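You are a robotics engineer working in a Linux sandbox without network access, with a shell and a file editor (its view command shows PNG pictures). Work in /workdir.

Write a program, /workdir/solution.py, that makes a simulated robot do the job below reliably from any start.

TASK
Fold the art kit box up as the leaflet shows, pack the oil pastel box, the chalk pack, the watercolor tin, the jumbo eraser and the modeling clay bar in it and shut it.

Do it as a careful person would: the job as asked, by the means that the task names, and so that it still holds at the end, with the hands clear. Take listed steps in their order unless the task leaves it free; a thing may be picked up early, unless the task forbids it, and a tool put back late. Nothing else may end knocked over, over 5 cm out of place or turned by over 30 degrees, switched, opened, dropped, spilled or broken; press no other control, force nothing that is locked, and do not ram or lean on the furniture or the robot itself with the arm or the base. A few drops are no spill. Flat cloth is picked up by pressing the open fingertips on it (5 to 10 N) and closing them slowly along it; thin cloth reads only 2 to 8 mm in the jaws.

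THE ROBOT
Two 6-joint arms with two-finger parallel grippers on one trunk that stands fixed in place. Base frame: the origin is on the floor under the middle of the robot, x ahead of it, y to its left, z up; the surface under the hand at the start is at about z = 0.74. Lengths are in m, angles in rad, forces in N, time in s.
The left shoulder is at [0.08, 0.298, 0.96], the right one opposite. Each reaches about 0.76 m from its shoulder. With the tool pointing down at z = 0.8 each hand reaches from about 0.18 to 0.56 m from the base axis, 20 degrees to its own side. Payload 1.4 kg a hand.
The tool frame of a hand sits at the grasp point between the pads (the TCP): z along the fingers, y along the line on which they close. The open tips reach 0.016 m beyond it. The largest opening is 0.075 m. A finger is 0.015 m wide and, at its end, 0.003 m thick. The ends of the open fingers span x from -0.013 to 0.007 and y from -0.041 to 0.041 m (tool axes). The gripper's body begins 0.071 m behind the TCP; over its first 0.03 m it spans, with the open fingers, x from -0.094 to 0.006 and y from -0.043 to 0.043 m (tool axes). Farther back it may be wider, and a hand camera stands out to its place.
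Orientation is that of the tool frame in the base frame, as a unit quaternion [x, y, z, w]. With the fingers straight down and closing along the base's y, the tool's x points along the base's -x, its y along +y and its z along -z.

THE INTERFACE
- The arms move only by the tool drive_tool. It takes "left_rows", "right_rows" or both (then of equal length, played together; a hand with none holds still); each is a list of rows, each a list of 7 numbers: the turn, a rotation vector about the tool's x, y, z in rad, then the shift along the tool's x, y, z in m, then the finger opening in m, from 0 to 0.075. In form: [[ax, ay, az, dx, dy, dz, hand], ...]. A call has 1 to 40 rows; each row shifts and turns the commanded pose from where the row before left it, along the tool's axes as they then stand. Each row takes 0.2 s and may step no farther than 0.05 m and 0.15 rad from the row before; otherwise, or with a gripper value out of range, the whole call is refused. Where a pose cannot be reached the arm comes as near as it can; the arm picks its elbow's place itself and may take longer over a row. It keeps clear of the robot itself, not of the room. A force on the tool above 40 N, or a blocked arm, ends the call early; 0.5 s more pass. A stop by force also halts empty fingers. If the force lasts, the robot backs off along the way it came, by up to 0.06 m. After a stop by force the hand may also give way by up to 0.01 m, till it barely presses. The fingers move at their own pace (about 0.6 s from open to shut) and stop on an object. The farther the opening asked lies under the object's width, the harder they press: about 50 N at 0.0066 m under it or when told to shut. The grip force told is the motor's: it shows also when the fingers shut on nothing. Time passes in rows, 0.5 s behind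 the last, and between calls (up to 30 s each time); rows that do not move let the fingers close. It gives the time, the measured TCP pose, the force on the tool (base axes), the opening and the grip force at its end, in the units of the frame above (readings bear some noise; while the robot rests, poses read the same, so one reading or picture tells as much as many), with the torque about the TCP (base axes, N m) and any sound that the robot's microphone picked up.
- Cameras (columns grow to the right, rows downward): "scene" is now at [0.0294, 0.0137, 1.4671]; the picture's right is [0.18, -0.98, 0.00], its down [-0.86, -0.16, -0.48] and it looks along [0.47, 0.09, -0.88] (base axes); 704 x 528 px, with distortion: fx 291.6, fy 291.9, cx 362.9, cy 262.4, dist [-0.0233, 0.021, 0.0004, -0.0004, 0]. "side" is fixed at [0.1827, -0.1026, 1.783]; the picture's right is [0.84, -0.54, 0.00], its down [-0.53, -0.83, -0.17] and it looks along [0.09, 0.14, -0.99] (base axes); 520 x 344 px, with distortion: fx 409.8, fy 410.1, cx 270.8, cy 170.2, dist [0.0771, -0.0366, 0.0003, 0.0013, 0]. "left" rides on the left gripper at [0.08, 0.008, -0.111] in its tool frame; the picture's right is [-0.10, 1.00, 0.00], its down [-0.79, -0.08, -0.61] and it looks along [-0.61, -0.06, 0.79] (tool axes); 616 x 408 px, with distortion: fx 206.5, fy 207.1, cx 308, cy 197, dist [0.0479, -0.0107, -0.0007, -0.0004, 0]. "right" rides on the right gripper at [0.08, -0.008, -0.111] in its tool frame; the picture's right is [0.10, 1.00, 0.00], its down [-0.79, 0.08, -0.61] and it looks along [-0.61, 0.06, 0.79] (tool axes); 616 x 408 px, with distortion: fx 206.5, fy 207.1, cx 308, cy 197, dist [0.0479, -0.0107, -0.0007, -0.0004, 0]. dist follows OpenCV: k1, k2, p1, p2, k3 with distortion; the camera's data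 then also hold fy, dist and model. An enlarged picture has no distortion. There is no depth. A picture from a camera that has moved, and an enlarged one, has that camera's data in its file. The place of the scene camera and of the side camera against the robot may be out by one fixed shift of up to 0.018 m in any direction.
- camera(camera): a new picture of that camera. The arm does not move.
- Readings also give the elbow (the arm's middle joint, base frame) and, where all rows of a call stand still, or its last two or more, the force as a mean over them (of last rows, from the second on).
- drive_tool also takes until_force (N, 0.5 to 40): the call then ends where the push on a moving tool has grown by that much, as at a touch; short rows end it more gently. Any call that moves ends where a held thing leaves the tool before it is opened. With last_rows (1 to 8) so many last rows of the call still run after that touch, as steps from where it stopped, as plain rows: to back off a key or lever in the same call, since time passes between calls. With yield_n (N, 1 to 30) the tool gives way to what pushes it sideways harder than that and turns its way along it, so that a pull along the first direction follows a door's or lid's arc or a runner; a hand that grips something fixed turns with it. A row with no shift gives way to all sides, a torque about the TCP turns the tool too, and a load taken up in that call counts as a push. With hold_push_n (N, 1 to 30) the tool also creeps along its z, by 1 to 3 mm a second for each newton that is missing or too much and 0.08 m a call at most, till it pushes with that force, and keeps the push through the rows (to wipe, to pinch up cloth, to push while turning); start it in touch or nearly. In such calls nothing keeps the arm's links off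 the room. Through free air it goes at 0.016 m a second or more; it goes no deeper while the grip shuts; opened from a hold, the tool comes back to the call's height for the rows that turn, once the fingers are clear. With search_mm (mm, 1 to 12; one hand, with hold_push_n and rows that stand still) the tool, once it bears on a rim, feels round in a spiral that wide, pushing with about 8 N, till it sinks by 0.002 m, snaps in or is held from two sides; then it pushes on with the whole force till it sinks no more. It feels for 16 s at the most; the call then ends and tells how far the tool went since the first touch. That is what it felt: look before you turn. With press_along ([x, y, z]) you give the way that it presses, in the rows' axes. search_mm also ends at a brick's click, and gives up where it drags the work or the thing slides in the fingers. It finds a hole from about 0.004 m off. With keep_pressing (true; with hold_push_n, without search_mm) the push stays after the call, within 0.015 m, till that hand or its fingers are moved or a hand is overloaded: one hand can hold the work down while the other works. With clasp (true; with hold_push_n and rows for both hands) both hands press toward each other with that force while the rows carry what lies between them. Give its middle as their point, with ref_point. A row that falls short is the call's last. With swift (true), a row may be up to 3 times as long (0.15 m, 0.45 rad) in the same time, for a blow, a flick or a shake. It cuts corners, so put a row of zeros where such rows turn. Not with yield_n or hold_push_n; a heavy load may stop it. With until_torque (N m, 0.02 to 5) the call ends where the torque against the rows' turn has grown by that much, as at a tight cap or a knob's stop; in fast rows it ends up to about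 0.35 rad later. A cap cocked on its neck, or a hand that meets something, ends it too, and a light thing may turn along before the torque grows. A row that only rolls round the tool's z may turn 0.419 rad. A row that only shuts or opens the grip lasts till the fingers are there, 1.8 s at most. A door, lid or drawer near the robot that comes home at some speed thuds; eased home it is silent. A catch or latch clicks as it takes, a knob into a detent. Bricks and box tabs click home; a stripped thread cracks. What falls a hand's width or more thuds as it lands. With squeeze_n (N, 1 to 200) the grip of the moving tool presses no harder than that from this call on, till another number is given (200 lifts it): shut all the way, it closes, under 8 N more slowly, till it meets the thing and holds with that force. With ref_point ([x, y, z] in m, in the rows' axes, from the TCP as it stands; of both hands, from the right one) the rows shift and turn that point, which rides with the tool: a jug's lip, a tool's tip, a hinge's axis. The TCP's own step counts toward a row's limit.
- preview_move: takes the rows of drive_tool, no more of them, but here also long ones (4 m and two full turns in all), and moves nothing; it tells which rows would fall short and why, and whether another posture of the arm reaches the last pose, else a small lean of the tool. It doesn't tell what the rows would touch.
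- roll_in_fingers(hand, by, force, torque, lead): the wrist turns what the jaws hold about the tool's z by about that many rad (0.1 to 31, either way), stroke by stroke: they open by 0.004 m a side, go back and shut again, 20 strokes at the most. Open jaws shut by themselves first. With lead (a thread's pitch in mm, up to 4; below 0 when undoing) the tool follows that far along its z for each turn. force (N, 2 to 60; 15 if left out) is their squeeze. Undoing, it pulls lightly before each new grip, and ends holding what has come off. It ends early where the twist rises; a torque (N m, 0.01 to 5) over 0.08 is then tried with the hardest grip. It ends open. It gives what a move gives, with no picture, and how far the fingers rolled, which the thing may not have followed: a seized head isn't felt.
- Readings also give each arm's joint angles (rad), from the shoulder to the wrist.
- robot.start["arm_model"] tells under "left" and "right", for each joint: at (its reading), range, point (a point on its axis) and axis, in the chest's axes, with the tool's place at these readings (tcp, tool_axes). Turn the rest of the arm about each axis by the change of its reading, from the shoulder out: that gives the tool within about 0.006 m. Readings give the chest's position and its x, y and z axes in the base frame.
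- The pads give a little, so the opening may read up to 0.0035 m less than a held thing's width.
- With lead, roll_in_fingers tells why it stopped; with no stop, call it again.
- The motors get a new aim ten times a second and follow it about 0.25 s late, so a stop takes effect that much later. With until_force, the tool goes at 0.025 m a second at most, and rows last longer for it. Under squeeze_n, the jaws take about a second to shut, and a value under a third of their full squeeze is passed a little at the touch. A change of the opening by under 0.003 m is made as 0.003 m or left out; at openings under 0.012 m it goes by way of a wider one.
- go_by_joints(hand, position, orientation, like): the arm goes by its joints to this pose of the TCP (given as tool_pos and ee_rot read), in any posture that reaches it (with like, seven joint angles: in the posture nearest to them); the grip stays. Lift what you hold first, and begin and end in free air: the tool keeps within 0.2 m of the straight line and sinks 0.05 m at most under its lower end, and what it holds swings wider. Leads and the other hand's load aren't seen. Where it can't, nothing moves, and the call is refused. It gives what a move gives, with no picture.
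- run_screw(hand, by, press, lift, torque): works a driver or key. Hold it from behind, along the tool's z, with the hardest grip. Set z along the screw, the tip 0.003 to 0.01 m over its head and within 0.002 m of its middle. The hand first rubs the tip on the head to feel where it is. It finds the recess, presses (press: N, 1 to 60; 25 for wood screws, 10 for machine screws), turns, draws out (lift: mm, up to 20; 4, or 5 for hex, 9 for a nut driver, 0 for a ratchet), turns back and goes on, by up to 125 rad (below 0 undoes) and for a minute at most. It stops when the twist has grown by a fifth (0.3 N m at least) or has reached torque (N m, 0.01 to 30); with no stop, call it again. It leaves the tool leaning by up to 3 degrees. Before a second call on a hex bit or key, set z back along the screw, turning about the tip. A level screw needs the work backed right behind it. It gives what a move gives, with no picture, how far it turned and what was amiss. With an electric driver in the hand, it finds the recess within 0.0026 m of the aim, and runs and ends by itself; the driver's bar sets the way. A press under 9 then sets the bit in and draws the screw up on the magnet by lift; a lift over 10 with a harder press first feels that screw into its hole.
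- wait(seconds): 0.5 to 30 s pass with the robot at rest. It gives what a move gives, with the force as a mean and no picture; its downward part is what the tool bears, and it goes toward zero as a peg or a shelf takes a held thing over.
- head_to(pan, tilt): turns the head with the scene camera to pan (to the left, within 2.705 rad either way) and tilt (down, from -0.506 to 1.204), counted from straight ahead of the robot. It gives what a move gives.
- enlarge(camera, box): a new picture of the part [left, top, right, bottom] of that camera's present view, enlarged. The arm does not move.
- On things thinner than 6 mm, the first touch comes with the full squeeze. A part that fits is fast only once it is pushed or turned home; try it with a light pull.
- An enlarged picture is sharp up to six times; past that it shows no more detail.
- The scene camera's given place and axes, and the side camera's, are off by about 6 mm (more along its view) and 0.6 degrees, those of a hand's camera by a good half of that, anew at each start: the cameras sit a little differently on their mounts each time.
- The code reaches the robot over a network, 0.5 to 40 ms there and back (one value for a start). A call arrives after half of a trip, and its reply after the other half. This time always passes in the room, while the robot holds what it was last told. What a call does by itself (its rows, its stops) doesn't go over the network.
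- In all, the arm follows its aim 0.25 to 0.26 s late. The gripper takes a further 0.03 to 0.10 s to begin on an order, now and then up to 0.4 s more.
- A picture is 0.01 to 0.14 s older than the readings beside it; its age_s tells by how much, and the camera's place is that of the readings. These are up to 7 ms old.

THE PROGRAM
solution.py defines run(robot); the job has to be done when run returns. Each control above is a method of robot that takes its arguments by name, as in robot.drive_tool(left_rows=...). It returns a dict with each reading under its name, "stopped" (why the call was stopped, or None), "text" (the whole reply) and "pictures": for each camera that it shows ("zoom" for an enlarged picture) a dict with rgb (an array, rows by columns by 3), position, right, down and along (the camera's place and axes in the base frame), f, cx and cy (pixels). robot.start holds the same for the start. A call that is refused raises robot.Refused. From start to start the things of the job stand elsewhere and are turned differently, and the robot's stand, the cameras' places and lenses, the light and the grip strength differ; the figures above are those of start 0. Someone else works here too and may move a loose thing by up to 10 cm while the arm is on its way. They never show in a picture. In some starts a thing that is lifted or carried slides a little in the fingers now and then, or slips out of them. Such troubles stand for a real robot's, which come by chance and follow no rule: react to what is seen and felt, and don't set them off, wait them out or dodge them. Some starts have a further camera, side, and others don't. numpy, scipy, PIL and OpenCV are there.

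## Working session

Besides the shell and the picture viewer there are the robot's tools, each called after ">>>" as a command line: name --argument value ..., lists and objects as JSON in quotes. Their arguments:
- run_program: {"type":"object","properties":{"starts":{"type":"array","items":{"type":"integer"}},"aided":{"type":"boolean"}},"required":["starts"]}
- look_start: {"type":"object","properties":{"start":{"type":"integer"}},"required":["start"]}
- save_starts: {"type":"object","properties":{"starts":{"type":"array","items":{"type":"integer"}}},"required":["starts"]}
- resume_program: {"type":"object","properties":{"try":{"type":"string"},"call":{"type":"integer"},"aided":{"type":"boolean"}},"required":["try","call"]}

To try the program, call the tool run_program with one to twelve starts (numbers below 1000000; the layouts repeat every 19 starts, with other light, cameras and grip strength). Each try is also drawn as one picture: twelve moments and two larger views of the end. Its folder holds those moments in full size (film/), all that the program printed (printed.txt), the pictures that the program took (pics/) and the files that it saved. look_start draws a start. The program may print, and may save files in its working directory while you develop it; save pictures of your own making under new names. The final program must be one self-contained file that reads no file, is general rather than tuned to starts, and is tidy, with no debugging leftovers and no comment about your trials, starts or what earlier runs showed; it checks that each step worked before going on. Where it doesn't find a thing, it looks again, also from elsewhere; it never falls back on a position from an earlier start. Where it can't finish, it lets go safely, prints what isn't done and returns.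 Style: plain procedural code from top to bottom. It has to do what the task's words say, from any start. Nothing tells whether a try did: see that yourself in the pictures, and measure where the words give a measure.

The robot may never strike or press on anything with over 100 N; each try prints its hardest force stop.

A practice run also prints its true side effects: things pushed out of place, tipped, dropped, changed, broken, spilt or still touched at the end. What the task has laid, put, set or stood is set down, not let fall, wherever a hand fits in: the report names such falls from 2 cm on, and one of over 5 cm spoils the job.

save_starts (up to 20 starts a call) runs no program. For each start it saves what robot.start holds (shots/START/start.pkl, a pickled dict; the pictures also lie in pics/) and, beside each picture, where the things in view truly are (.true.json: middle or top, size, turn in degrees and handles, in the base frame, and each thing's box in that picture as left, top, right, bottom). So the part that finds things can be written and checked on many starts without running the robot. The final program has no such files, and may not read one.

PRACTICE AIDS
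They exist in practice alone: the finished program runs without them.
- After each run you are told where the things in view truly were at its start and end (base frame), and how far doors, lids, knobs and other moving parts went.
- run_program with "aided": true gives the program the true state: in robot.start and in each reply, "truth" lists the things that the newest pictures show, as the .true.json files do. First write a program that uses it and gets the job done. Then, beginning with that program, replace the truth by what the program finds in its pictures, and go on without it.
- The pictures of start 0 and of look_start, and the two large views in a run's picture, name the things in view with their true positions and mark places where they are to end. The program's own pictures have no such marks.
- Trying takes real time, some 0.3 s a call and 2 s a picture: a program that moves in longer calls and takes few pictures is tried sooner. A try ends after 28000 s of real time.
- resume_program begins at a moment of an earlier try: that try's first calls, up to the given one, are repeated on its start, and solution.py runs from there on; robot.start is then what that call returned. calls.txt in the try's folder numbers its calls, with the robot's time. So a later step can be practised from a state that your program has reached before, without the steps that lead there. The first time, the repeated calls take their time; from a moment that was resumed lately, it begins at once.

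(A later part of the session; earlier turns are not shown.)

```bash
cd /workdir; grep -v -E "^[0-9]+ (push|seat)" runs/083_start9/out.txt | cut -c1-210 | head -90
```

```text
calibrated t 97.0 scene [-0.  -0.6 -0.9 12.7  0.3 -6.7] leaflet [ 0.596 -0.123] 0.44 -4
{'kit': '[394 -123]', 'pastel': '[494 243]', 'chalk': '[416 239]', 'watercolor': '[347 213]', 'jumbo': '[281 212]', 'clay': '[227 188]', 'supplies': '[366 223]'} gauge [0 4]
found 47 {'jumbo': '[276 212]err [-5 -4] 0', 'pastel': '[494 249]err [0 2] 1', 'clay': '[227 189]err [-0 -3] 2', 'chalk': '[416 244]err [-1 0] 1'} missing {'watercolor tin'}
== 97.0 far {'far': 14}
plan 1.41 right [136 7 16] [[-0.2, -0.94, -0.26], [-0.05, 0.27, -0.96]] [5. 0. 3.] [[0.13, 0.99, 0.08], [0.53, 0.0, -0.85]]
52 feel |r [172 1 -1] e[-1 1 -1] F[-0 0 -5] w75 |box [0 -4 1] -8 0 
54 fold |l [2 -2 5] e[-3 -2 2] F[6 0 -19] w0 |r [158 1 30] e[7 1 -4] F[-12 0 -1] w75 |box [0 -4 1] -8 0 far=34
56 off |l [0 4 7] e[-5 4 -6] F[1 -0 -1] w0 |r [169 0 16] e[-1 0 -1] F[-0 0 0] w74 |box [0 -4 1] -8 0 far=13
look 0 @61 m1.00 0.395 -0.118 -7 far=13(13) | err [0 1] -0.1
== 137.9 far {'far': 86}
plan 1.15 right [135 -28 15] [[-0.21, -0.97, -0.14], [-0.07, 0.16, -0.98]] [-20.   0.   3.] [[0.43, 0.88, 0.19], [0.41, 0.0, -0.91]]
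67 fold |l [-22 -3 6] e[-2 -3 3] F[4 0 -15] w0 |r [75 -34 23] e[-0 1 6] F[-5 0 -18] w34 |box [-0 -5 1] -8 0 far=150 far_front=-40 far_back=-40
69 off |l [-23 3 8] e[-3 3 -5] F[1 -0 -1] w0 |r [133 -35 45] e[0 -0 1] F[0 0 -2] w40 |box [-0 -5 1] -8 0 far=82 far_front=-20 far_back=-20
look 1 @74 m0.93 0.394 -0.118 -7 far=82(82) far_front=28(-20) far_back=40(-20) | err [0 1] -0.1 CRUTCH
== 174.3 near {'near': 14}
plan 1.76 left [-136 42 16] [[-0.21, 0.97, 0.14], [0.07, 0.16, -0.98]] [-30. -30.   3.] [[-0.81, -0.58, -0.09], [-0.32, 0.56, -0.77]]
78 feel |l [-176 35 4] e[-3 0 4] F[0 0 -6] w74 |box [0 -4 1] -8 0 
80 fold |l [-153 40 33] e[-3 5 -7] F[11 -1 -1] w75 |r [-32 -29 5] e[-2 1 2] F[-5 -0 -17] w0 |box [0 -4 1] -8 0 near=35
82 off |l [-171 37 21] e[-1 2 -3] F[0 -0 -1] w74 |r [-37 -30 10] e[-7 0 -2] F[1 -0 0] w0 |box [0 -4 1] -8 0 near=14
look 2 @86 m0.99 0.394 -0.119 -7 near=14(14) | err [0 0] -0.3
== 196.8 near {'near': 86}
plan 1.58 right [-135 7 16] [[0.21, -0.97, -0.14], [0.07, 0.16, -0.98]] [45. 30.  3.] [[-0.96, 0.21, -0.17], [-0.0, -0.64, -0.77]]
91 fold |l [43 28 3] e[-2 -2 -2] F[-3 1 -13] w0 |r [-74 0 17] e[2 0 0] F[4 0 -19] w33 |box [2 -4 1] -8 0 near=160 near_front=-72 near_back=-72
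93 off |l [37 32 4] e[-8 2 -11] F[1 1 1] w0 |r [-131 0 46] e[2 0 2] F[0 0 -3] w40 |box [1 -4 2] -8 0 near=84 near_front=-35 near_back=-35
look 3 @97 m0.93 0.396 -0.118 -7 near=81(84) near_front=-0(-35) near_back=5(-35) | err [0 1] -0.1 CRUTCH
== 222.9 far front {'far front': 83}
plan 1.79 left [126 135 65] [[0.26, 0.79, -0.55], [0.0, -0.57, -0.82]] [  0. -10.   3.] [[-0.03, -0.81, -0.58], [-0.32, 0.56, -0.77]]
101 fold |l [109 62 37] e[6 5 7] F[0 -2 -2] w17 |r [-0 -9 6] e[-0 1 4] F[0 0 -13] w0 |box [-1 -4 1] -7 0 far=87 far_front=157
103 off |l [111 117 74] e[-1 2 -4] F[0 -0 -0] w72 |r [-2 -9 10] e[-2 1 -3] F[1 0 -0] w0 |box [-1 -4 1] -7 0 far=83 far_front=82
look 4 @107 m0.95 0.395 -0.119 -6 far_front=82(82) | err [0 0] -0.6
== 246.9 near back {'near back': 83}
plan 1.39 right [-126 -135 65] [[-0.0, -0.82, -0.57], [0.0, 0.57, -0.82]] [ 0. 10.  3.] [[-0.76, 0.6, -0.26], [0.14, -0.24, -0.96]]
111 fold |l [-2 11 3] e[-2 1 -2] F[0 0 -11] w0 |r [-103 -57 29] e[0 -1 -1] F[0 0 0] w17 |box [-0 -4 1] -7 0 near=94 near_back=162
113 off |l [-7 14 6] e[-7 4 -9] F[0 0 3] w0 |r [-108 -113 79] e[4 2 1] F[-0 0 -0] w72 |box [-0 -4 1] -7 0 near=82 near_back=84
look 5 @117 m0.95 0.395 -0.118 -6 far_front=99(82) near_back=83(84) | err [0 1] -0.7 CRUTCH
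== 270.9 near front {'near front': 83}
plan 0.75 left [-126 135 65] [[-0.0, 0.82, -0.57], [0.14, -0.57, -0.81]] [  0. -10.   3.] [[-0.94, -0.34, 0.05], [-0.0, -0.14, -0.99]]
121 fold |l [-105 64 30] e[-0 7 0] F[1 -3 -4] w17 |r [1 -8 3] e[1 2 1] F[-0 -0 -14] w0 |box [0 -4 1] -7 0 near=87 near_front=156
123 off |l [-111 118 79] e[1 4 1] F[1 -1 -2] w72 |r [-1 -9 10] e[-1 1 -2] F[0 -0 -2] w0 |box [0 -4 1] -7 0 near=81 near_front=80
look 6 @127 m0.98 0.395 -0.119 -6 far_front=99(82) near_front=65(80) | err [1 0] -0.5 CRUTCH
== 295.2 far back {'far back': 83}
plan 1.06 right [126 -132 65] [[-0.0, 0.97, 0.26], [-0.14, 0.26, -0.96]] [ 0. 10.  3.] [[-0.67, 0.68, -0.3], [0.41, 0.0, -0.91]]
131 fold |l [-3 9 5] e[-3 -1 -0] F[0 0 -12] w0 |r [109 -56 29] e[4 -2 -1] F[-0 1 -1] w17 |box [0 -4 1] -7 0 far_back=159
133 off |l [-3 12 11] e[-3 2 -4] F[0 -0 -1] w0 |r [112 -112 77] e[-0 -0 -1] F[0 0 -0] w72 |box [0 -4 1] -7 0 far=81 far_back=83
look 7 @137 m0.98 0.394 -0.119 -6 far_back=83(83) near_front=68(80) | err [0 0] -0.6 CRUTCH
== 325.0 inner {'front': 10, 'top': 4, 'inner': 3}
plan 0.61 left [7 174 18] [[-0.97, -0.21, -0.14], [0.16, -0.07, -0.98]] [ 0. 30.  3.] [[-0.76, 0.64, 0.14], [-0.12, 0.07, -0.99]]
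141 feel |l [-4 211 -1] e[-4 1 -3] F[-0 -0 -4] w75 |box [0 -4 1] -7 0 
143 fold |l [-2 175 68] e[-2 2 -4] F[-0 -6 1] w75 |r [1 31 4] e[1 1 2] F[-0 3 -18] w0 |box [0 -4 1] -7 0 front=27 top=13 inner=12
145 off |l [2 205 38] e[2 1 -1] F[-0 -0 -1] w75 |r [-3 30 8] e[-3 -0 -4] F[1 0 1] w0 |box [0 -4 1] -7 0 front=7 top=-0 inner=-0
look 8 @149 m0.98 0.395 -0.119 -6 front=0(7) top=9(-0) inner=1(-0) | err [1 -0] -0.7
== 351.0 inner {'front': 10, 'top': 50, 'inner': 3}
plan 0.99 left [7 173 15] [[-0.97, -0.21, -0.14], [0.15, -0.04, -0.99]] [  0. -50.   3.] [[-1.0, 0.0, 0.0], [0.0, 0.14, -0.99]]
154 fold |l [-0 105 46] e[-0 -1 -5] F[-0 -3 -3] w75 |r [0 -49 3] e[0 1 1] F[-0 4 -18] w0 |box [-1 -4 1] -7 0 far=79 far_front=86 near_front=86 front=76 top=4 inner=3
156 off |l [-0 186 72] e[-0 2 -2] F[0 -0 -0] w75 |r [-2 -49 10] e[-2 1 -3] F[0 -0 0] w0 |box [-1 -4 1] -7 0 near=79 far_front=82 near_front=80 front=36 top=1 inner=1
look 9 @160 m0.97 0.395 -0.120 -6 front=34(36) top=6(1) inner=-2(1) | err [1 -1] -0.6
== 375.0 inner {'front': 10, 'top': 50, 'inner': 3}
plan 0.99 left [7 152 68] [[-0.97, -0.21, -0.14], [0.15, -0.04, -0.99]] [  0. -50.   3.] [[-1.0, 0.0, 0.0], [0.0, 0.14, -0.99]]
165 fold |l [3 104 44] e[3 -4 -6] F[-0 -3 -3] w75 |r [-0 -49 3] e[-0 1 1] F[-0 4 -18] w0 |box [-1 -3 1] -7 0 far_front=86 near_front=86 front=78 top=3
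167 off |l [-0 185 72] e[-0 0 -0] F[0 -0 -1] w75 |r [-4 -51 10] e[-4 -1 -3] F[0 -0 1] w0 |box [-1 -3 1] -7 0 far_front=82 near_front=80 front=38 top=1
look 10 @171 m0.97 0.395 -0.120 -6 front=34(38) top=14(1) inner=-3(1) | err [1 -1] -0.7 CRUTCH
== 398.1 inner {'front': 10, 'top': 50, 'inner': 3}
plan 0.99 left [7 156 63] [[-0.97, -0.21, -0.14], [0.15, -0.04, -0.99]] [  0. -50.   3.] [[-1.0, 0.0, 0.0], [0.0, 0.14, -0.99]]
176 fold |l [2 102 44] e[2 -6 -6] F[-0 -2 -3] w75 |r [-1 -49 3] e[-1 1 1] F[-0 4 -18] w0 |box [0 -4 1] -7 0 far=78 far_front=87 near_front=87 front=79 top=3
178 off |l [-0 185 70] e[-0 1 -2] F[0 -0 0] w75 |r [-3 -50 10] e[-3 -0 -2] F[0 -0 1] w0 |box [0 -4 1] -7 0 far_front=82 near_front=80 front=40 top=1
look 11 @182 m0.94 0.395 -0.120 -6 front=38(40) top=7(1) inner=-1(1) | err [0 -1] -0.6
== 421.2 inner {'front': 10, 'top': 50, 'inner': 3}
plan 0.99 left [7 146 76] [[-0.97, -0.21, -0.14], [0.15, -0.04, -0.99]] [  0. -50.   3.] [[-1.0, 0.0, 0.0], [0.0, 0.14, -0.99]]
187 fold |l [2 101 46] e[2 -7 -4] F[-0 -2 -3] w75 |r [-1 -50 3] e[-1 0 1] F[-0 4 -18] w0 |box [-0 -3 1] -7 0 near=78 far_front=87 near_front=87 front=81
189 off |l [-0 187 70] e[-0 3 -2] F[0 -0 0] w75 |r [-3 -51 11] e[-3 -1 -2] F[0 0 1] w0 |box [-0 -3 1] -7 0 far_front=82 near_front=80 front=42
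look 12 @193 m0.94 0.395 -0.120 -6 front=41(42) top=6(1) inner=-1(1) far_back=102(83) near_front=88(80) | err [0 -1] -0.6 CRUTCH
== 443.6 inner {'front': 10, 'top': 50, 'inner': 3}
plan 0.99 left [7 144 79] [[-0.97, -0.21, -0.14], [0.15, -0.04, -0.99]] [  0. -50.   3.] [[-1.0, 0.0, 0.0], [0.0, 0.14, -0.99]]
198 fold |l [1 102 42] e[1 -6 -8] F[-0 -2 -2] w75 |r [-1 -49 3] e[-1 1 1] F[-0 4 -17] w0 |box [0 -4 1] -7 0 far_front=87 near_front=87 front=79 top=3
200 off |l [-0 186 70] e[-0 2 -2] F[0 -0 0] w75 |r [-4 -51 10] e[-4 -1 -3] F[1 0 1] w0 |box [0 -4 1] -7 0 far_front=82 near_front=80 front=42 top=1
look 13 @204 m0.93 0.395 -0.120 -6 front=41(42) top=6(1) inner=-1(1) near_front=88(80) | err [1 -1] -0.6
== 466.3 inner {'front': 10, 'top': 50, 'inner': 3}
plan 0.99 left [7 143 79] [[-0.97, -0.21, -0.14], [0.15, -0.04, -0.99]] [  0. -50.   3.] [[-1.0, 0.0, 0.0], [0.0, 0.14, -0.99]]
209 fold |l [3 102 44] e[3 -6 -5] F[-0 -2 -3] w75 |r [-2 -49 3] e[-2 1 1] F[-0 4 -17] w0 |box [-1 -3 1] -7 0 far_front=87 near_front=87 front=80 top=2
211 off |l [0 185 70] e[0 1 -1] F[0 0 -1] w75 |r [-4 -51 8] e[-4 -1 -4] F[1 -0 2] w0 |box [-1 -3 1] -7 0 far_front=82 near_front=80 front=43
look 14 @215 m0.92 0.395 -0.120 -6 front=41(43) top=6(1) inner=-1(1) near_front=88(80) | err [1 -1] -0.6
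== 488.8 inner {'front': 10, 'top': 50, 'inner': 3}
plan 0.99 left [7 143 79] [[-0.97, -0.21, -0.14], [0.15, -0.04, -0.99]] [  0. -50.   3.] [[-1.0, 0.0, 0.0], [0.0, 0.14, -0.99]]
220 fold |l [3 101 41] e[3 -6 -8] F[0 -3 -4] w75 |r [-1 -51 3] e[-1 -1 1] F[-0 4 -17] w0 |box [-1 -3 1] -7 0 far_front=87 near_front=87 front=80
222 off |l [1 185 70] e[1 1 -2] F[0 -0 -0] w75 |r [-2 -51 9] e[-2 -1 -3] F[0 -0 1] w0 |box [-1 -3 1] -7 0 far_front=82 near_front=80 front=43
look 15 @226 m0.94 0.395 -0.120 -6 front=42(43) top=6(1) inner=-1(1) near_front=88(80) near_back=79(84) | err [1 -1] -0.7
== 511.3 inner {'front': 10, 'top': 50, 'inner': 3}
plan 0.99 left [7 143 80] [[-0.97, -0.21, -0.14], [0.15, -0.04, -0.99]] [  0. -50.   3.] [[-1.0, 0.0, 0.0], [0.0, 0.14, -0.99]]
231 fold |l [2 101 41] e[2 -6 -9] F[-0 -2 -3] w75 |r [-1 -51 3] e[-1 -1 1] F[-0 4 -17] w0 |box [-1 -3 1] -7 0 far_front=87 near_front=87 front=80
233 off |l [2 184 69] e[2 -0 -3] F[0 -0 -1] w75 |r [-2 -52 9] e[-2 -2 -4] F[0 -0 1] w0 |box [-1 -3 1] -7 0 far_front=82 near_front=80 front=44
```

```bash
cd /workdir; grep -E "^(look|==|trouble|TROU|CRASH|calib|found)|feel" runs/083_start24/out.txt | cut -c1-200 | head -50
```

```text
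calibrated t 99.8 scene [ 0.   0.4  0.8  2.5 -6.3 -4.4] leaflet [ 0.649 -0.174] 0.43 2
found 47 {'pastel': '[539 197]err [3 -0] -1', 'chalk': '[459 195]err [2 -0] 0', 'jumbo': '[322 170]err [0 -1] 1', 'clay': '[268 149]err [1 -0] -3'} missing {'watercolor tin'}
== 99.8 far {'far': 14}
52 feel |r [170 2 1] e[-2 2 1] F[-1 -0 -3] w75 |box [6 -1 1] -346 0 
look 0 @61 m1.00 0.383 -0.117 14 far=15(16) | err [1 1] 0.0
== 146.4 far {'far': 86}
look 1 @74 m0.96 0.383 -0.117 14 far=82(83) far_front=62(-23) far_back=52(-23) | err [1 1] 0.0 CRUTCH
== 191.2 near move
look 2 @80 m0.99 0.407 -0.146 -7  | err [0 2] -0.2
== 206.6 near {'near': 14}
84 feel |l [-176 35 3] e[-3 -0 3] F[0 0 -5] w75 |box [6 -1 1] -7 0 
look 3 @92 m0.98 0.407 -0.146 -7 near=11(11) | err [1 1] -0.3
== 230.3 near {'near': 86}
look 4 @103 m0.92 0.407 -0.146 -7 near=109(84) near_front=3(-34) near_back=4(-34) | err [0 1] -0.4 CRUTCH
== 257.2 far front {'far front': 83}
look 5 @113 m0.97 0.407 -0.146 -7 far_front=99(83) | err [0 2] -0.4 CRUTCH
== 285.3 near back {'near back': 83}
look 6 @123 m0.96 0.407 -0.146 -7 far_front=95(83) near_back=83(87) | err [-1 1] -0.5
== 310.3 near front {'near front': 83}
look 7 @133 m0.96 0.407 -0.146 -7 far_front=107(83) near=78(81) near_front=71(83) | err [-0 1] -0.4 CRUTCH
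== 334.1 far back {'far back': 83}
look 8 @143 m0.97 0.407 -0.146 -7 far_front=95(83) far_back=83(83) near_front=71(83) | err [1 1] -0.5
== 358.8 inner {'front': 10, 'top': 4, 'inner': 3}
147 feel |l [-1 210 1] e[-1 -1 -1] F[-0 0 -4] w75 |box [5 -1 1] -7 0 
look 9 @155 m0.97 0.407 -0.146 -7 front=-0(1) top=-0(-0) inner=-2(-1) far_front=95(83) near_front=44(83) | err [1 1] -0.4 CRUTCH
== 384.0 inner {'front': 10, 'top': 4, 'inner': 3}
159 feel |l [-2 209 1] e[-2 -2 -1] F[-0 0 -4] w75 |box [6 1 1] -7 0 
look 10 @167 m0.97 0.407 -0.147 -7 front=-0(1) top=-0(-1) inner=-2(-0) far_front=99(83) near_front=37(83) | err [0 1] -0.5 CRUTCH
== 409.4 inner {'front': 10, 'top': 4, 'inner': 3}
171 feel |l [-4 209 1] e[-4 -2 -0] F[0 0 -4] w75 |box [6 1 1] -7 0 
look 11 @179 m0.97 0.407 -0.147 -7 front=-0(2) top=-0(-1) inner=-0(-1) far_front=95(83) near_front=66(83) | err [1 1] -0.5 CRUTCH
== 434.9 inner {'front': 10, 'top': 4, 'inner': 3}
183 feel |l [-2 209 1] e[-2 -1 -0] F[-0 0 -4] w75 |box [6 1 1] -7 0 
look 12 @191 m0.98 0.408 -0.147 -7 front=9(12) top=6(1) inner=-2(1) far_front=99(83) | err [1 0] -0.5 CRUTCH
== 460.3 inner {'front': 10, 'top': 50, 'inner': 3}
look 13 @202 m0.96 0.407 -0.147 -7 front=35(37) top=8(1) inner=0(1) far_front=96(83) near_back=82(87) | err [1 0] -0.5 CRUTCH
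== 485.7 inner {'front': 10, 'top': 50, 'inner': 3}
look 14 @213 m0.95 0.407 -0.147 -7 front=38(39) top=6(1) inner=-1(1) near_back=82(87) | err [0 1] -0.5
== 510.1 inner {'front': 10, 'top': 50, 'inner': 3}
look 15 @224 m0.94 0.407 -0.146 -7 front=39(41) top=7(1) inner=-1(1) far_front=100(83) near_back=81(87) | err [1 1] -0.5 CRUTCH
== 534.6 inner {'front': 10, 'top': 50, 'inner': 3}
look 16 @235 m0.95 0.408 -0.147 -7 front=40(42) top=7(1) inner=-1(1) far_front=104(83) near_back=80(87) | err [1 1] -0.5 CRUTCH
== 559.2 inner {'front': 10, 'top': 50, 'inner': 3}
look 17 @246 m0.94 0.408 -0.147 -7 front=40(43) top=8(1) inner=0(1) far_front=100(83) near_back=79(87) | err [1 0] -0.5 CRUTCH
TROUBLE 246 could not fold: inner
```

```bash
cd /workdir; for d in runs/05* runs/06* runs/07[0-5]*; do [ -f $d/out.txt ] && echo "$d $(grep -c . $d/out.txt) $(tail -1 $d/out.txt | cut -c1-170)"; done
```

```text
runs/050_start9 21 box 0.392 -0.168 -9 far=71 near=69 far_front=82 near_front=84 far_back=83 near_back=90 front=19 top=52 inner=2
runs/051_start9 6 box 0.395 -0.122 -8 far=71 near=69 far_front=82 near_front=84 far_back=84 near_back=91 front=24 top=42 inner=1
runs/052_start9 13 box 0.391 -0.128 -8 far=75 near=69 far_front=123 near_front=123 far_back=80 near_back=90 front=92 top=67 inner=5
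runs/053_start9 32 box 0.395 -0.122 -8 far=62 near=57 far_front=93 near_front=54 far_back=80 near_back=84 front=40 top=33 inner=1
runs/054_start9 16 box 0.395 -0.122 -8 far=74 near=57 far_front=138 near_front=140 far_back=80 near_back=84 front=100 top=59 inner=9
runs/055_start9 21 box 0.395 -0.122 -9 far=70 near=70 far_front=-1 near_front=-1 far_back=-1 near_back=-1
runs/056_start9 21 box 0.395 -0.122 -9 far=70 near=87 far_front=-1 near_front=-33 far_back=-1 near_back=-33
runs/057_start9 33 box 0.393 -0.122 -8 far=70 near=85 far_front=3 near_front=81 far_back=83 near_back=88 top=2 inner=27
runs/058_start9 23 box 0.394 -0.121 -8 far=79 near=86 far_front=45 near_front=45 far_back=48 near_back=46
runs/059_start9 21 box 0.394 -0.121 -8 far=85 near=83 far_front=84 near_front=82 far_back=-14 near_back=84
runs/060_start9 16 box 0.394 -0.121 -8 far=77 near=81 far_front=84 near_front=123 far_back=84 near_back=84 front=45 top=6 inner=1
runs/061_start9 32 box 0.395 -0.121 -8 far=85 near=88 far_front=90 near_front=86 far_back=84 near_back=84 front=51 top=30 inner=68
runs/062_start9 6 box 0.394 -0.122 -8 far=88 near=81 far_front=90 near_front=90 far_back=84 near_back=84 front=90 top=53 inner=122
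runs/063_start9 35 box 0.395 -0.121 -9 far=85 near=87 far_front=83 near_front=85 far_back=82 near_back=83 front=50 top=25 inner=62
runs/064_start9 12 box 0.385 -0.118 -4 far=86 near=88 far_front=84 near_front=86 far_back=81 near_back=83 front=51 top=39 inner=67 far_wing=1
runs/065_start9 29 box 0.395 -0.121 -9 far=81 near=82 far_front=83 near_front=82 far_back=82 near_back=83 front=43 top=55
runs/066_start9 17 box 0.395 -0.121 -9 far=85 near=88 far_front=90 near_front=86 far_back=82 near_back=83 front=51 top=56 inner=34
runs/067_start9 10 box 0.395 -0.121 -9 far=85 near=88 far_front=90 near_front=85 far_back=82 near_back=83 front=50 top=56 inner=44
runs/068_start9 13 box 0.395 -0.121 -9 far=88 near=90 far_front=90 near_front=90 far_back=82 near_back=83 front=90 top=70 inner=109
runs/069_start9 8 box 0.394 -0.121 -9 far=88 near=90 far_front=90 near_front=90 far_back=82 near_back=83 front=90 top=70 inner=108
runs/070_start9 1 box 0.395 -0.121 -9 far=88 near=90 far_front=90 near_front=90 far_back=82 near_back=83 front=90 top=70 inner=109
runs/071_start9 1 box 0.395 -0.121 -9 far=88 near=90 far_front=90 near_front=90 far_back=82 near_back=83 front=90 top=70 inner=109
runs/072_start9 6 box 0.394 -0.121 -9 far=83 near=91 far_front=92 near_front=92 far_back=82 near_back=83 front=90 top=98 inner=54
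runs/073_start9 13 box 0.395 -0.121 -9 far=86 near=88 far_front=90 near_front=86 far_back=82 near_back=83 front=53 top=54 inner=61
runs/074_start9 11 box 0.395 -0.122 -9 far=88 near=88 far_front=90 near_front=86 far_back=82 near_back=83 front=52 top=53 inner=64
runs/075_start9 12 box 0.395 -0.122 -9 far=90 near=90 far_front=90 near_front=90 far_back=82 near_back=83 front=90 top=82 inner=98
```

```bash
cd /workdir; cut -c1-200 runs/065_start9/out.txt; grep -n "def main" -A14 runs/065_start9/solution.py; sed -n 1,32p runs/061_start9/out.txt | cut -c1-190;  grep -n "def main" -A14 runs/061_start9/solution.py; grep -E "^1(4[1-9]|5[0-9]) " runs/083_start9/out.txt | cut -c1-200; grep -E "^(14[6-9]|15[0-9]|19[0-9]) " runs/083_start24/out.txt | cut -c1-200
```

```text
plan 0.73 left [7 173 17] [[-0.97, -0.21, -0.14], [0.15, -0.04, -0.99]] [  0. -50.   3.] [[-1.0, 0.0, 0.0], [0.0, 0.14, -0.99]] 0.026
7 push |l [-1 200 3] e[-1 -1 1] F[0 -4 -0] w75 |r [-2 -49 3] e[-2 1 3] F[-0 4 -19] w0 |box [-0 0 1] -9 0 far=83 near=86 far_front=82 near_front=82 far_back=82 near_back=83 front=7
8 fold |l [-1 165 66] e[-1 1 5] F[0 -7 -3] w75 |r [-2 -49 2] e[-2 1 3] F[-0 4 -19] w0 |box [-0 0 1] -9 0 front=29 top=20 inner=14
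9 fold |l [0 115 65] e[0 -3 -0] F[-0 -4 -3] w74 |r [-2 -49 3] e[-2 1 3] F[-0 4 -19] w0 |box [-0 0 1] -9 0 top=84 inner=12
10 fold |l [0 105 50] e[0 -3 1] F[0 -3 -6] w74 |r [-2 -49 3] e[-2 1 3] F[-0 4 -19] w0 |box [-0 0 1] -9 0 far_front=86 front=22 top=111 inner=10
12 off |l [-0 185 71] e[-0 1 0] F[0 -0 -1] w74 |r [-4 -51 8] e[-4 -1 -2] F[0 -0 -1] w0 |box [-0 0 1] -9 0 far_front=83 front=12 top=56 inner=1
plan 0.86 left [-25 138 48] [[-1.0, 0.0, 0.0], [0.0, -0.09, -1.0]] [  0. -20.   3.] [[-0.94, 0.32, 0.09], [0.0, 0.28, -0.96]] 0.024
15 push |l [-26 154 4] e[-1 -6 -0] F[0 -0 -1] w74 |r [-2 -20 3] e[-2 -0 4] F[-0 3 -18] w0 |box [-0 0 1] -9 0 
16 fold |l [-24 140 14] e[1 -2 10] F[1 -9 -4] w75 |r [-2 -20 3] e[-2 -0 4] F[-0 3 -18] w0 |box [-0 0 1] -9 0 front=19 top=66
17 fold |l [-25 130 31] e[0 4 4] F[0 -9 -2] w75 |r [-2 -20 3] e[-2 -0 4] F[-0 3 -18] w0 |box [-0 0 1] -9 0 front=40 top=60
18 fold |l [-24 90 49] e[1 -10 12] F[-0 -6 -4] w75 |r [-2 -20 4] e[-2 -0 4] F[-0 3 -19] w0 |box [-0 0 1] -9 0 near=84 far_front=97 near_front=96 front=91 top=53
20 off |l [-25 149 100] e[-0 -1 0] F[0 -0 -2] w74 |r [-3 -22 7] e[-3 -2 -2] F[0 0 -2] w0 |box [-0 0 1] -9 0 near_front=82 front=43
plan 0.85 left [-0 145 105] [[-0.98, -0.0, -0.17], [0.16, -0.42, -0.89]] [  0. -45.   3.] [[-1.0, -0.01, 0.07], [-0.07, 0.12, -0.99]] 0.025
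23 push |l [-2 128 81] e[-2 -2 0] F[-0 1 1] w0 |r [-0 -46 2] e[-0 -1 3] F[-0 2 -18] w0 |box [-0 0 1] -9 0 far_front=83
24 fold |l [-1 108 85] e[-1 -2 -0] F[0 -0 0] w10 |r [-0 -46 2] e[-0 -1 3] F[-0 2 -18] w0 |box [-0 0 1] -9 0 front=53 top=57
25 fold |l [-2 81 83] e[-2 -3 1] F[0 -1 -1] w30 |r [-0 -46 2] e[-0 -1 3] F[-0 2 -18] w0 |box [-0 0 1] -9 0 far=82 far_front=84 near_front=85 front=64 top=69
26 fold |l [-2 60 74] e[-2 -4 -0] F[0 -1 -1] w50 |r [-0 -46 2] e[-0 -1 3] F[-0 2 -18] w0 |box [-0 0 1] -9 0 far_front=86 near_front=86 front=71 top=81 inner=4
27 fold |l [-1 64 68] e[-1 11 6] F[1 -5 -5] w58 |r [-0 -46 2] e[-0 -1 3] F[-0 2 -17] w0 |box [-0 0 1] -9 0 far_front=83 near_front=83 front=56 top=63 inner=1
28 fold |l [-15 72 17] e[-15 22 -31] F[0 -1 0] w58 |r [-0 -46 2] e[-0 -1 3] F[-0 2 -18] w0 |box [-0 0 1] -8 0 front=33 top=65 inner=4
29 fold |l [-14 79 12] e[-14 25 -23] F[0 -1 -2] w50 |r [-0 -46 2] e[-0 -1 3] F[-0 2 -18] w0 |box [-0 0 1] -8 0 front=35 top=71
30 fold |l [-14 91 8] e[-14 28 -18] F[0 -2 -2] w39 |r [-0 -46 2] e[-0 -1 3] F[-0 2 -18] w0 |box [-0 0 1] -8 0 front=39 top=74
31 fold |l [-13 98 16] e[-13 26 -5] F[1 -2 -5] w24 |r [-0 -46 2] e[-0 -1 3] F[-0 2 -18] w0 |box [1 0 1] -9 0 front=55 top=64 inner=1
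32 seat |l [-12 110 18] e[-12 22 -3] F[1 -2 -6] w23 |r [-0 -46 2] e[-0 -1 3] F[-0 2 -18] w0 |box [1 0 1] -9 0 top=62
33 seat |l [-12 109 18] e[-12 21 8] F[1 -2 -17] w23 |r [-0 -46 2] e[-0 -1 3] F[-0 2 -17] w0 |box [1 0 1] -9 0 
34 seat |l [-12 109 18] e[-12 21 8] F[1 -1 -22] w24 |r [-0 -46 2] e[-0 -1 3] F[-0 2 -17] w0 |box [1 0 1] -9 0 front=54 top=64
35 seat |l [-14 111 15] e[-14 22 5] F[0 -1 -27] w24 |r [-0 -46 2] e[-0 -1 3] F[-0 2 -17] w0 |box [1 0 1] -9 0 
36 seat |l [-12 98 32] e[-12 9 11] F[2 -1 -9] w7 |r [-0 -46 2] e[-0 -1 3] F[-0 2 -18] w0 |box [1 0 1] -9 0 far=81 far_front=87 near_front=87 front=78 top=26 inner=-5
38 off |l [2 97 109] e[2 9 -3] F[-0 -1 1] w30 |r [-2 -47 6] e[-2 -2 -4] F[0 0 2] w0 |box [1 0 1] -9 0 near=82 far_front=83 near_front=82 front=43 top=55 inner=0
box 0.395 -0.121 -9 far=81 near=82 far_front=83 near_front=82 far_back=82 near_back=83 front=43 top=55
776:def main():
777-    known(far=84, near=85, near_front=82, near_back=83, far_front=83, far_back=82, front=8)
778-    S['parts'] = 3
779-    fold_front(); assume(front=10, top=50, inner=1)
780-    fold_front(); assume(front=42, top=50, inner=1)
781-    S['parts'] = 8
782-    fold_front()
783-    travel({h: parked(h) for h in HANDS}); true_look(); zoom('side'); zoom('scene')
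plan 0.82 left [-25 180 93] [[-1.0, 0.0, 0.0], [0.0, -0.42, -0.91]] [  0. -45.   3.] [[-1.0, -0.01, 0.07], [-0.07, 0.12, -0.99]] 0.026
6 push |l [-26 165 67] e[-1 0 -1] F[0 -0 0] w0 |r [-0 -46 3] e[-0 -1 3] F[-0 2 -18] w0 |box [0 -0 1] -8 0 far=77 near=81 far_front=84 near_front=82 far_back=84 near_back=84 front=45 top=6 in
7 fold |l [-26 140 83] e[-1 -2 -1] F[0 -0 1] w0 |r [-0 -46 3] e[-0 -1 3] F[-0 2 -18] w0 |box [0 -0 1] -8 0 front=59
9    
10 fold |l [-27 112 94] e[-2 -3 0] F[-0 -1 1] w10 |r [-1 -45 2] e[-1 -0 3] F[-0 2 -17] w0 |box [0 -0 1] -8 0 near_front=86 front=75 top=7
12    
13 fold |l [-27 83 97] e[-2 -3 1] F[0 -2 -0] w20 |r [-1 -45 2] e[-1 -0 3] F[-0 2 -17] w0 |box [0 -0 1] -8 0 near_front=91 front=91 top=9 inner=4
15    
16 fold |l [-27 63 90] e[-2 -0 3] F[0 -3 -3] w35 |r [-1 -45 2] e[-1 -0 3] F[-0 2 -17] w0 |box [0 -0 1] -8 0 near_front=116 front=94 top=20 inner=13
18    
19 fold |l [-26 54 82] e[-1 -2 5] F[0 -1 -5] w50 |r [-1 -45 2] e[-1 -0 3] F[-0 2 -17] w0 |box [0 -0 1] -8 0 far_front=108 near_front=120 top=35
21    
22 fold |l [-25 50 70] e[-0 -2 4] F[-0 1 -6] w58 |r [-1 -45 2] e[-1 -0 3] F[-0 2 -17] w0 |box [0 -0 1] -8 0 far=79 far_front=106 near_front=102 front=92 top=54
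24    
25 fold |l [-26 48 64] e[-1 -3 12] F[1 0 -10] w58 |r [-1 -45 2] e[-1 -0 3] F[-0 2 -17] w0 |box [0 -0 1] -8 0 far=81 far_front=108 top=55 inner=23
27    
28 fold |l [-26 47 57] e[-1 -8 20] F[1 1 -12] w51 |r [-1 -45 2] e[-1 -0 3] F[-0 2 -17] w0 |box [0 -0 1] -8 0 far=84 top=54 inner=38
30    
31 fold |l [-25 50 54] e[-0 -12 28] F[1 1 -12] w40 |r [-0 -45 2] e[-0 -0 3] F[-0 2 -17] w0 |box [0 -0 1] -8 0 top=50 inner=48
33    
34 fold |l [-25 69 37] e[-0 -4 16] F[1 0 -7] w24 |r [-0 -45 2] e[-0 -0 3] F[-0 2 -17] w0 |box [0 -0 1] -8 0 far=86 far_front=89 near_front=89 front=88 top=54 inner=92
36    
37 fold |l [-23 88 36] e[2 -1 15] F[0 -1 -7] w8 |r [-0 -45 2] e[-0 -0 3] F[-0 2 -17] w0 |box [0 -0 1] -8 0 far=88 front=90 top=56 inner=122
39    
40 fold |l [-23 88 36] e[2 -1 15] F[0 -1 -7] w8 |r [-0 -45 2] e[-0 -0 3] F[-0 2 -17] w0 |box [0 -0 1] -8 0 
42    
43 fold |l [-23 88 36] e[2 -1 15] F[0 -1 -7] w8 |r [-0 -45 2] e[-0 -0 3] F[-0 2 -17] w0 |box [0 -0 1] -8 0 
45    
46 fold |l [-23 88 36] e[2 -1 15] F[0 -1 -7] w8 |r [-0 -45 2] e[-0 -0 3] F[-0 2 -17] w0 |box [0 -0 1] -8 0 
48    
50 off |l [-26 93 107] e[-1 5 -4] F[-0 0 3] w30 |r [-1 -46 6] e[-1 -1 -4] F[0 0 0] w0 |box [1 0 1] -8 0 far=85 near=88 near_front=86 front=51 top=30 inner=68
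box 0.395 -0.121 -8 far=85 near=88 far_front=90 near_front=86 far_back=84 near_back=84 front=51 top=30 inner=68
747:def main():
748-    known(far=77, near=81, near_front=82, near_back=84, far_front=84, far_back=84, front=45, top=6, inner=1)
749-    S['parts'] = 14
750-    def spy(hand, holder):
751-        call('camera', camera='scene'); call('camera', camera=hand); st('  ', ())
752-        a = S['aim'][hand]
753-        if np.linalg.norm(fingertip(hand) - in_box(carry(a['T'], a['at']))) > 32 and not S.get('mock'): raise Trouble('jam')
754-    S['spy'] = spy
755-    fold_front()
756-    travel({h: parked(h) for h in HANDS}); true_look(); zoom('side'); zoom('scene')
141 feel |l [-4 211 -1] e[-4 1 -3] F[-0 -0 -4] w75 |box [0 -4 1] -7 0 
142 push |l [-2 200 -1] e[-2 -1 1] F[1 -6 -3] w75 |r [0 31 4] e[0 1 2] F[-0 3 -18] w0 |box [0 -4 1] -7 0 
143 fold |l [-2 175 68] e[-2 2 -4] F[-0 -6 1] w75 |r [1 31 4] e[1 1 2] F[-0 3 -18] w0 |box [0 -4 1] -7 0 front=27 top=13 inner=12
145 off |l [2 205 38] e[2 1 -1] F[-0 -0 -1] w75 |r [-3 30 8] e[-3 -0 -4] F[1 0 1] w0 |box [0 -4 1] -7 0 front=7 top=-0 inner=-0
153 push |l [-1 199 -1] e[-1 -1 -1] F[-0 -4 -0] w75 |r [0 -48 3] e[0 2 1] F[-0 4 -18] w0 |box [-1 -4 1] -7 0 front=5
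154 fold |l [-0 105 46] e[-0 -1 -5] F[-0 -3 -3] w75 |r [0 -49 3] e[0 1 1] F[-0 4 -18] w0 |box [-1 -4 1] -7 0 far=79 far_front=86 near_front=86 front=76 top=4 inner=3
156 off |l [-0 186 72] e[-0 2 -2] F[0 -0 -0] w75 |r [-2 -49 10] e[-2 1 -3] F[0 -0 0] w0 |box [-1 -4 1] -7 0 near=79 far_front=82 near_front=80 front=36 top=1 inner=1
147 feel |l [-1 210 1] e[-1 -1 -1] F[-0 0 -4] w75 |box [5 -1 1] -7 0 
148 push |l [-2 200 0] e[-2 -1 0] F[0 -6 -2] w75 |r [-2 31 4] e[-2 1 1] F[0 3 -16] w0 |box [5 -1 1] -7 0 
149 fold |l [2 129 75] e[2 -44 1] F[-0 -0 1] w75 |r [-1 31 4] e[-1 1 1] F[0 3 -16] w0 |box [5 -1 1] -7 0 
151 off |l [-5 202 35] e[-5 -2 -5] F[0 1 3] w75 |r [-3 29 11] e[-3 -1 -3] F[0 -0 1] w0 |box [5 -1 1] -7 0 
159 feel |l [-2 209 1] e[-2 -2 -1] F[-0 0 -4] w75 |box [6 1 1] -7 0 
195 push |l [-2 198 10] e[-2 -1 0] F[0 -4 -1] w75 |r [-4 -24 4] e[-4 1 1] F[0 3 -16] w0 |box [6 1 1] -7 0 front=13
196 fold |l [1 102 40] e[1 -5 -9] F[-0 -3 -2] w75 |r [-4 -24 4] e[-4 1 1] F[0 3 -16] w0 |box [6 1 1] -7 0 far_front=87 near_front=87 front=79 top=3
198 off |l [-1 186 69] e[-1 2 -3] F[0 0 1] w75 |r [-5 -24 8] e[-5 1 -6] F[-0 -1 3] w0 |box [6 1 1] -7 0 far_front=83 near_front=83 front=37 top=1
```

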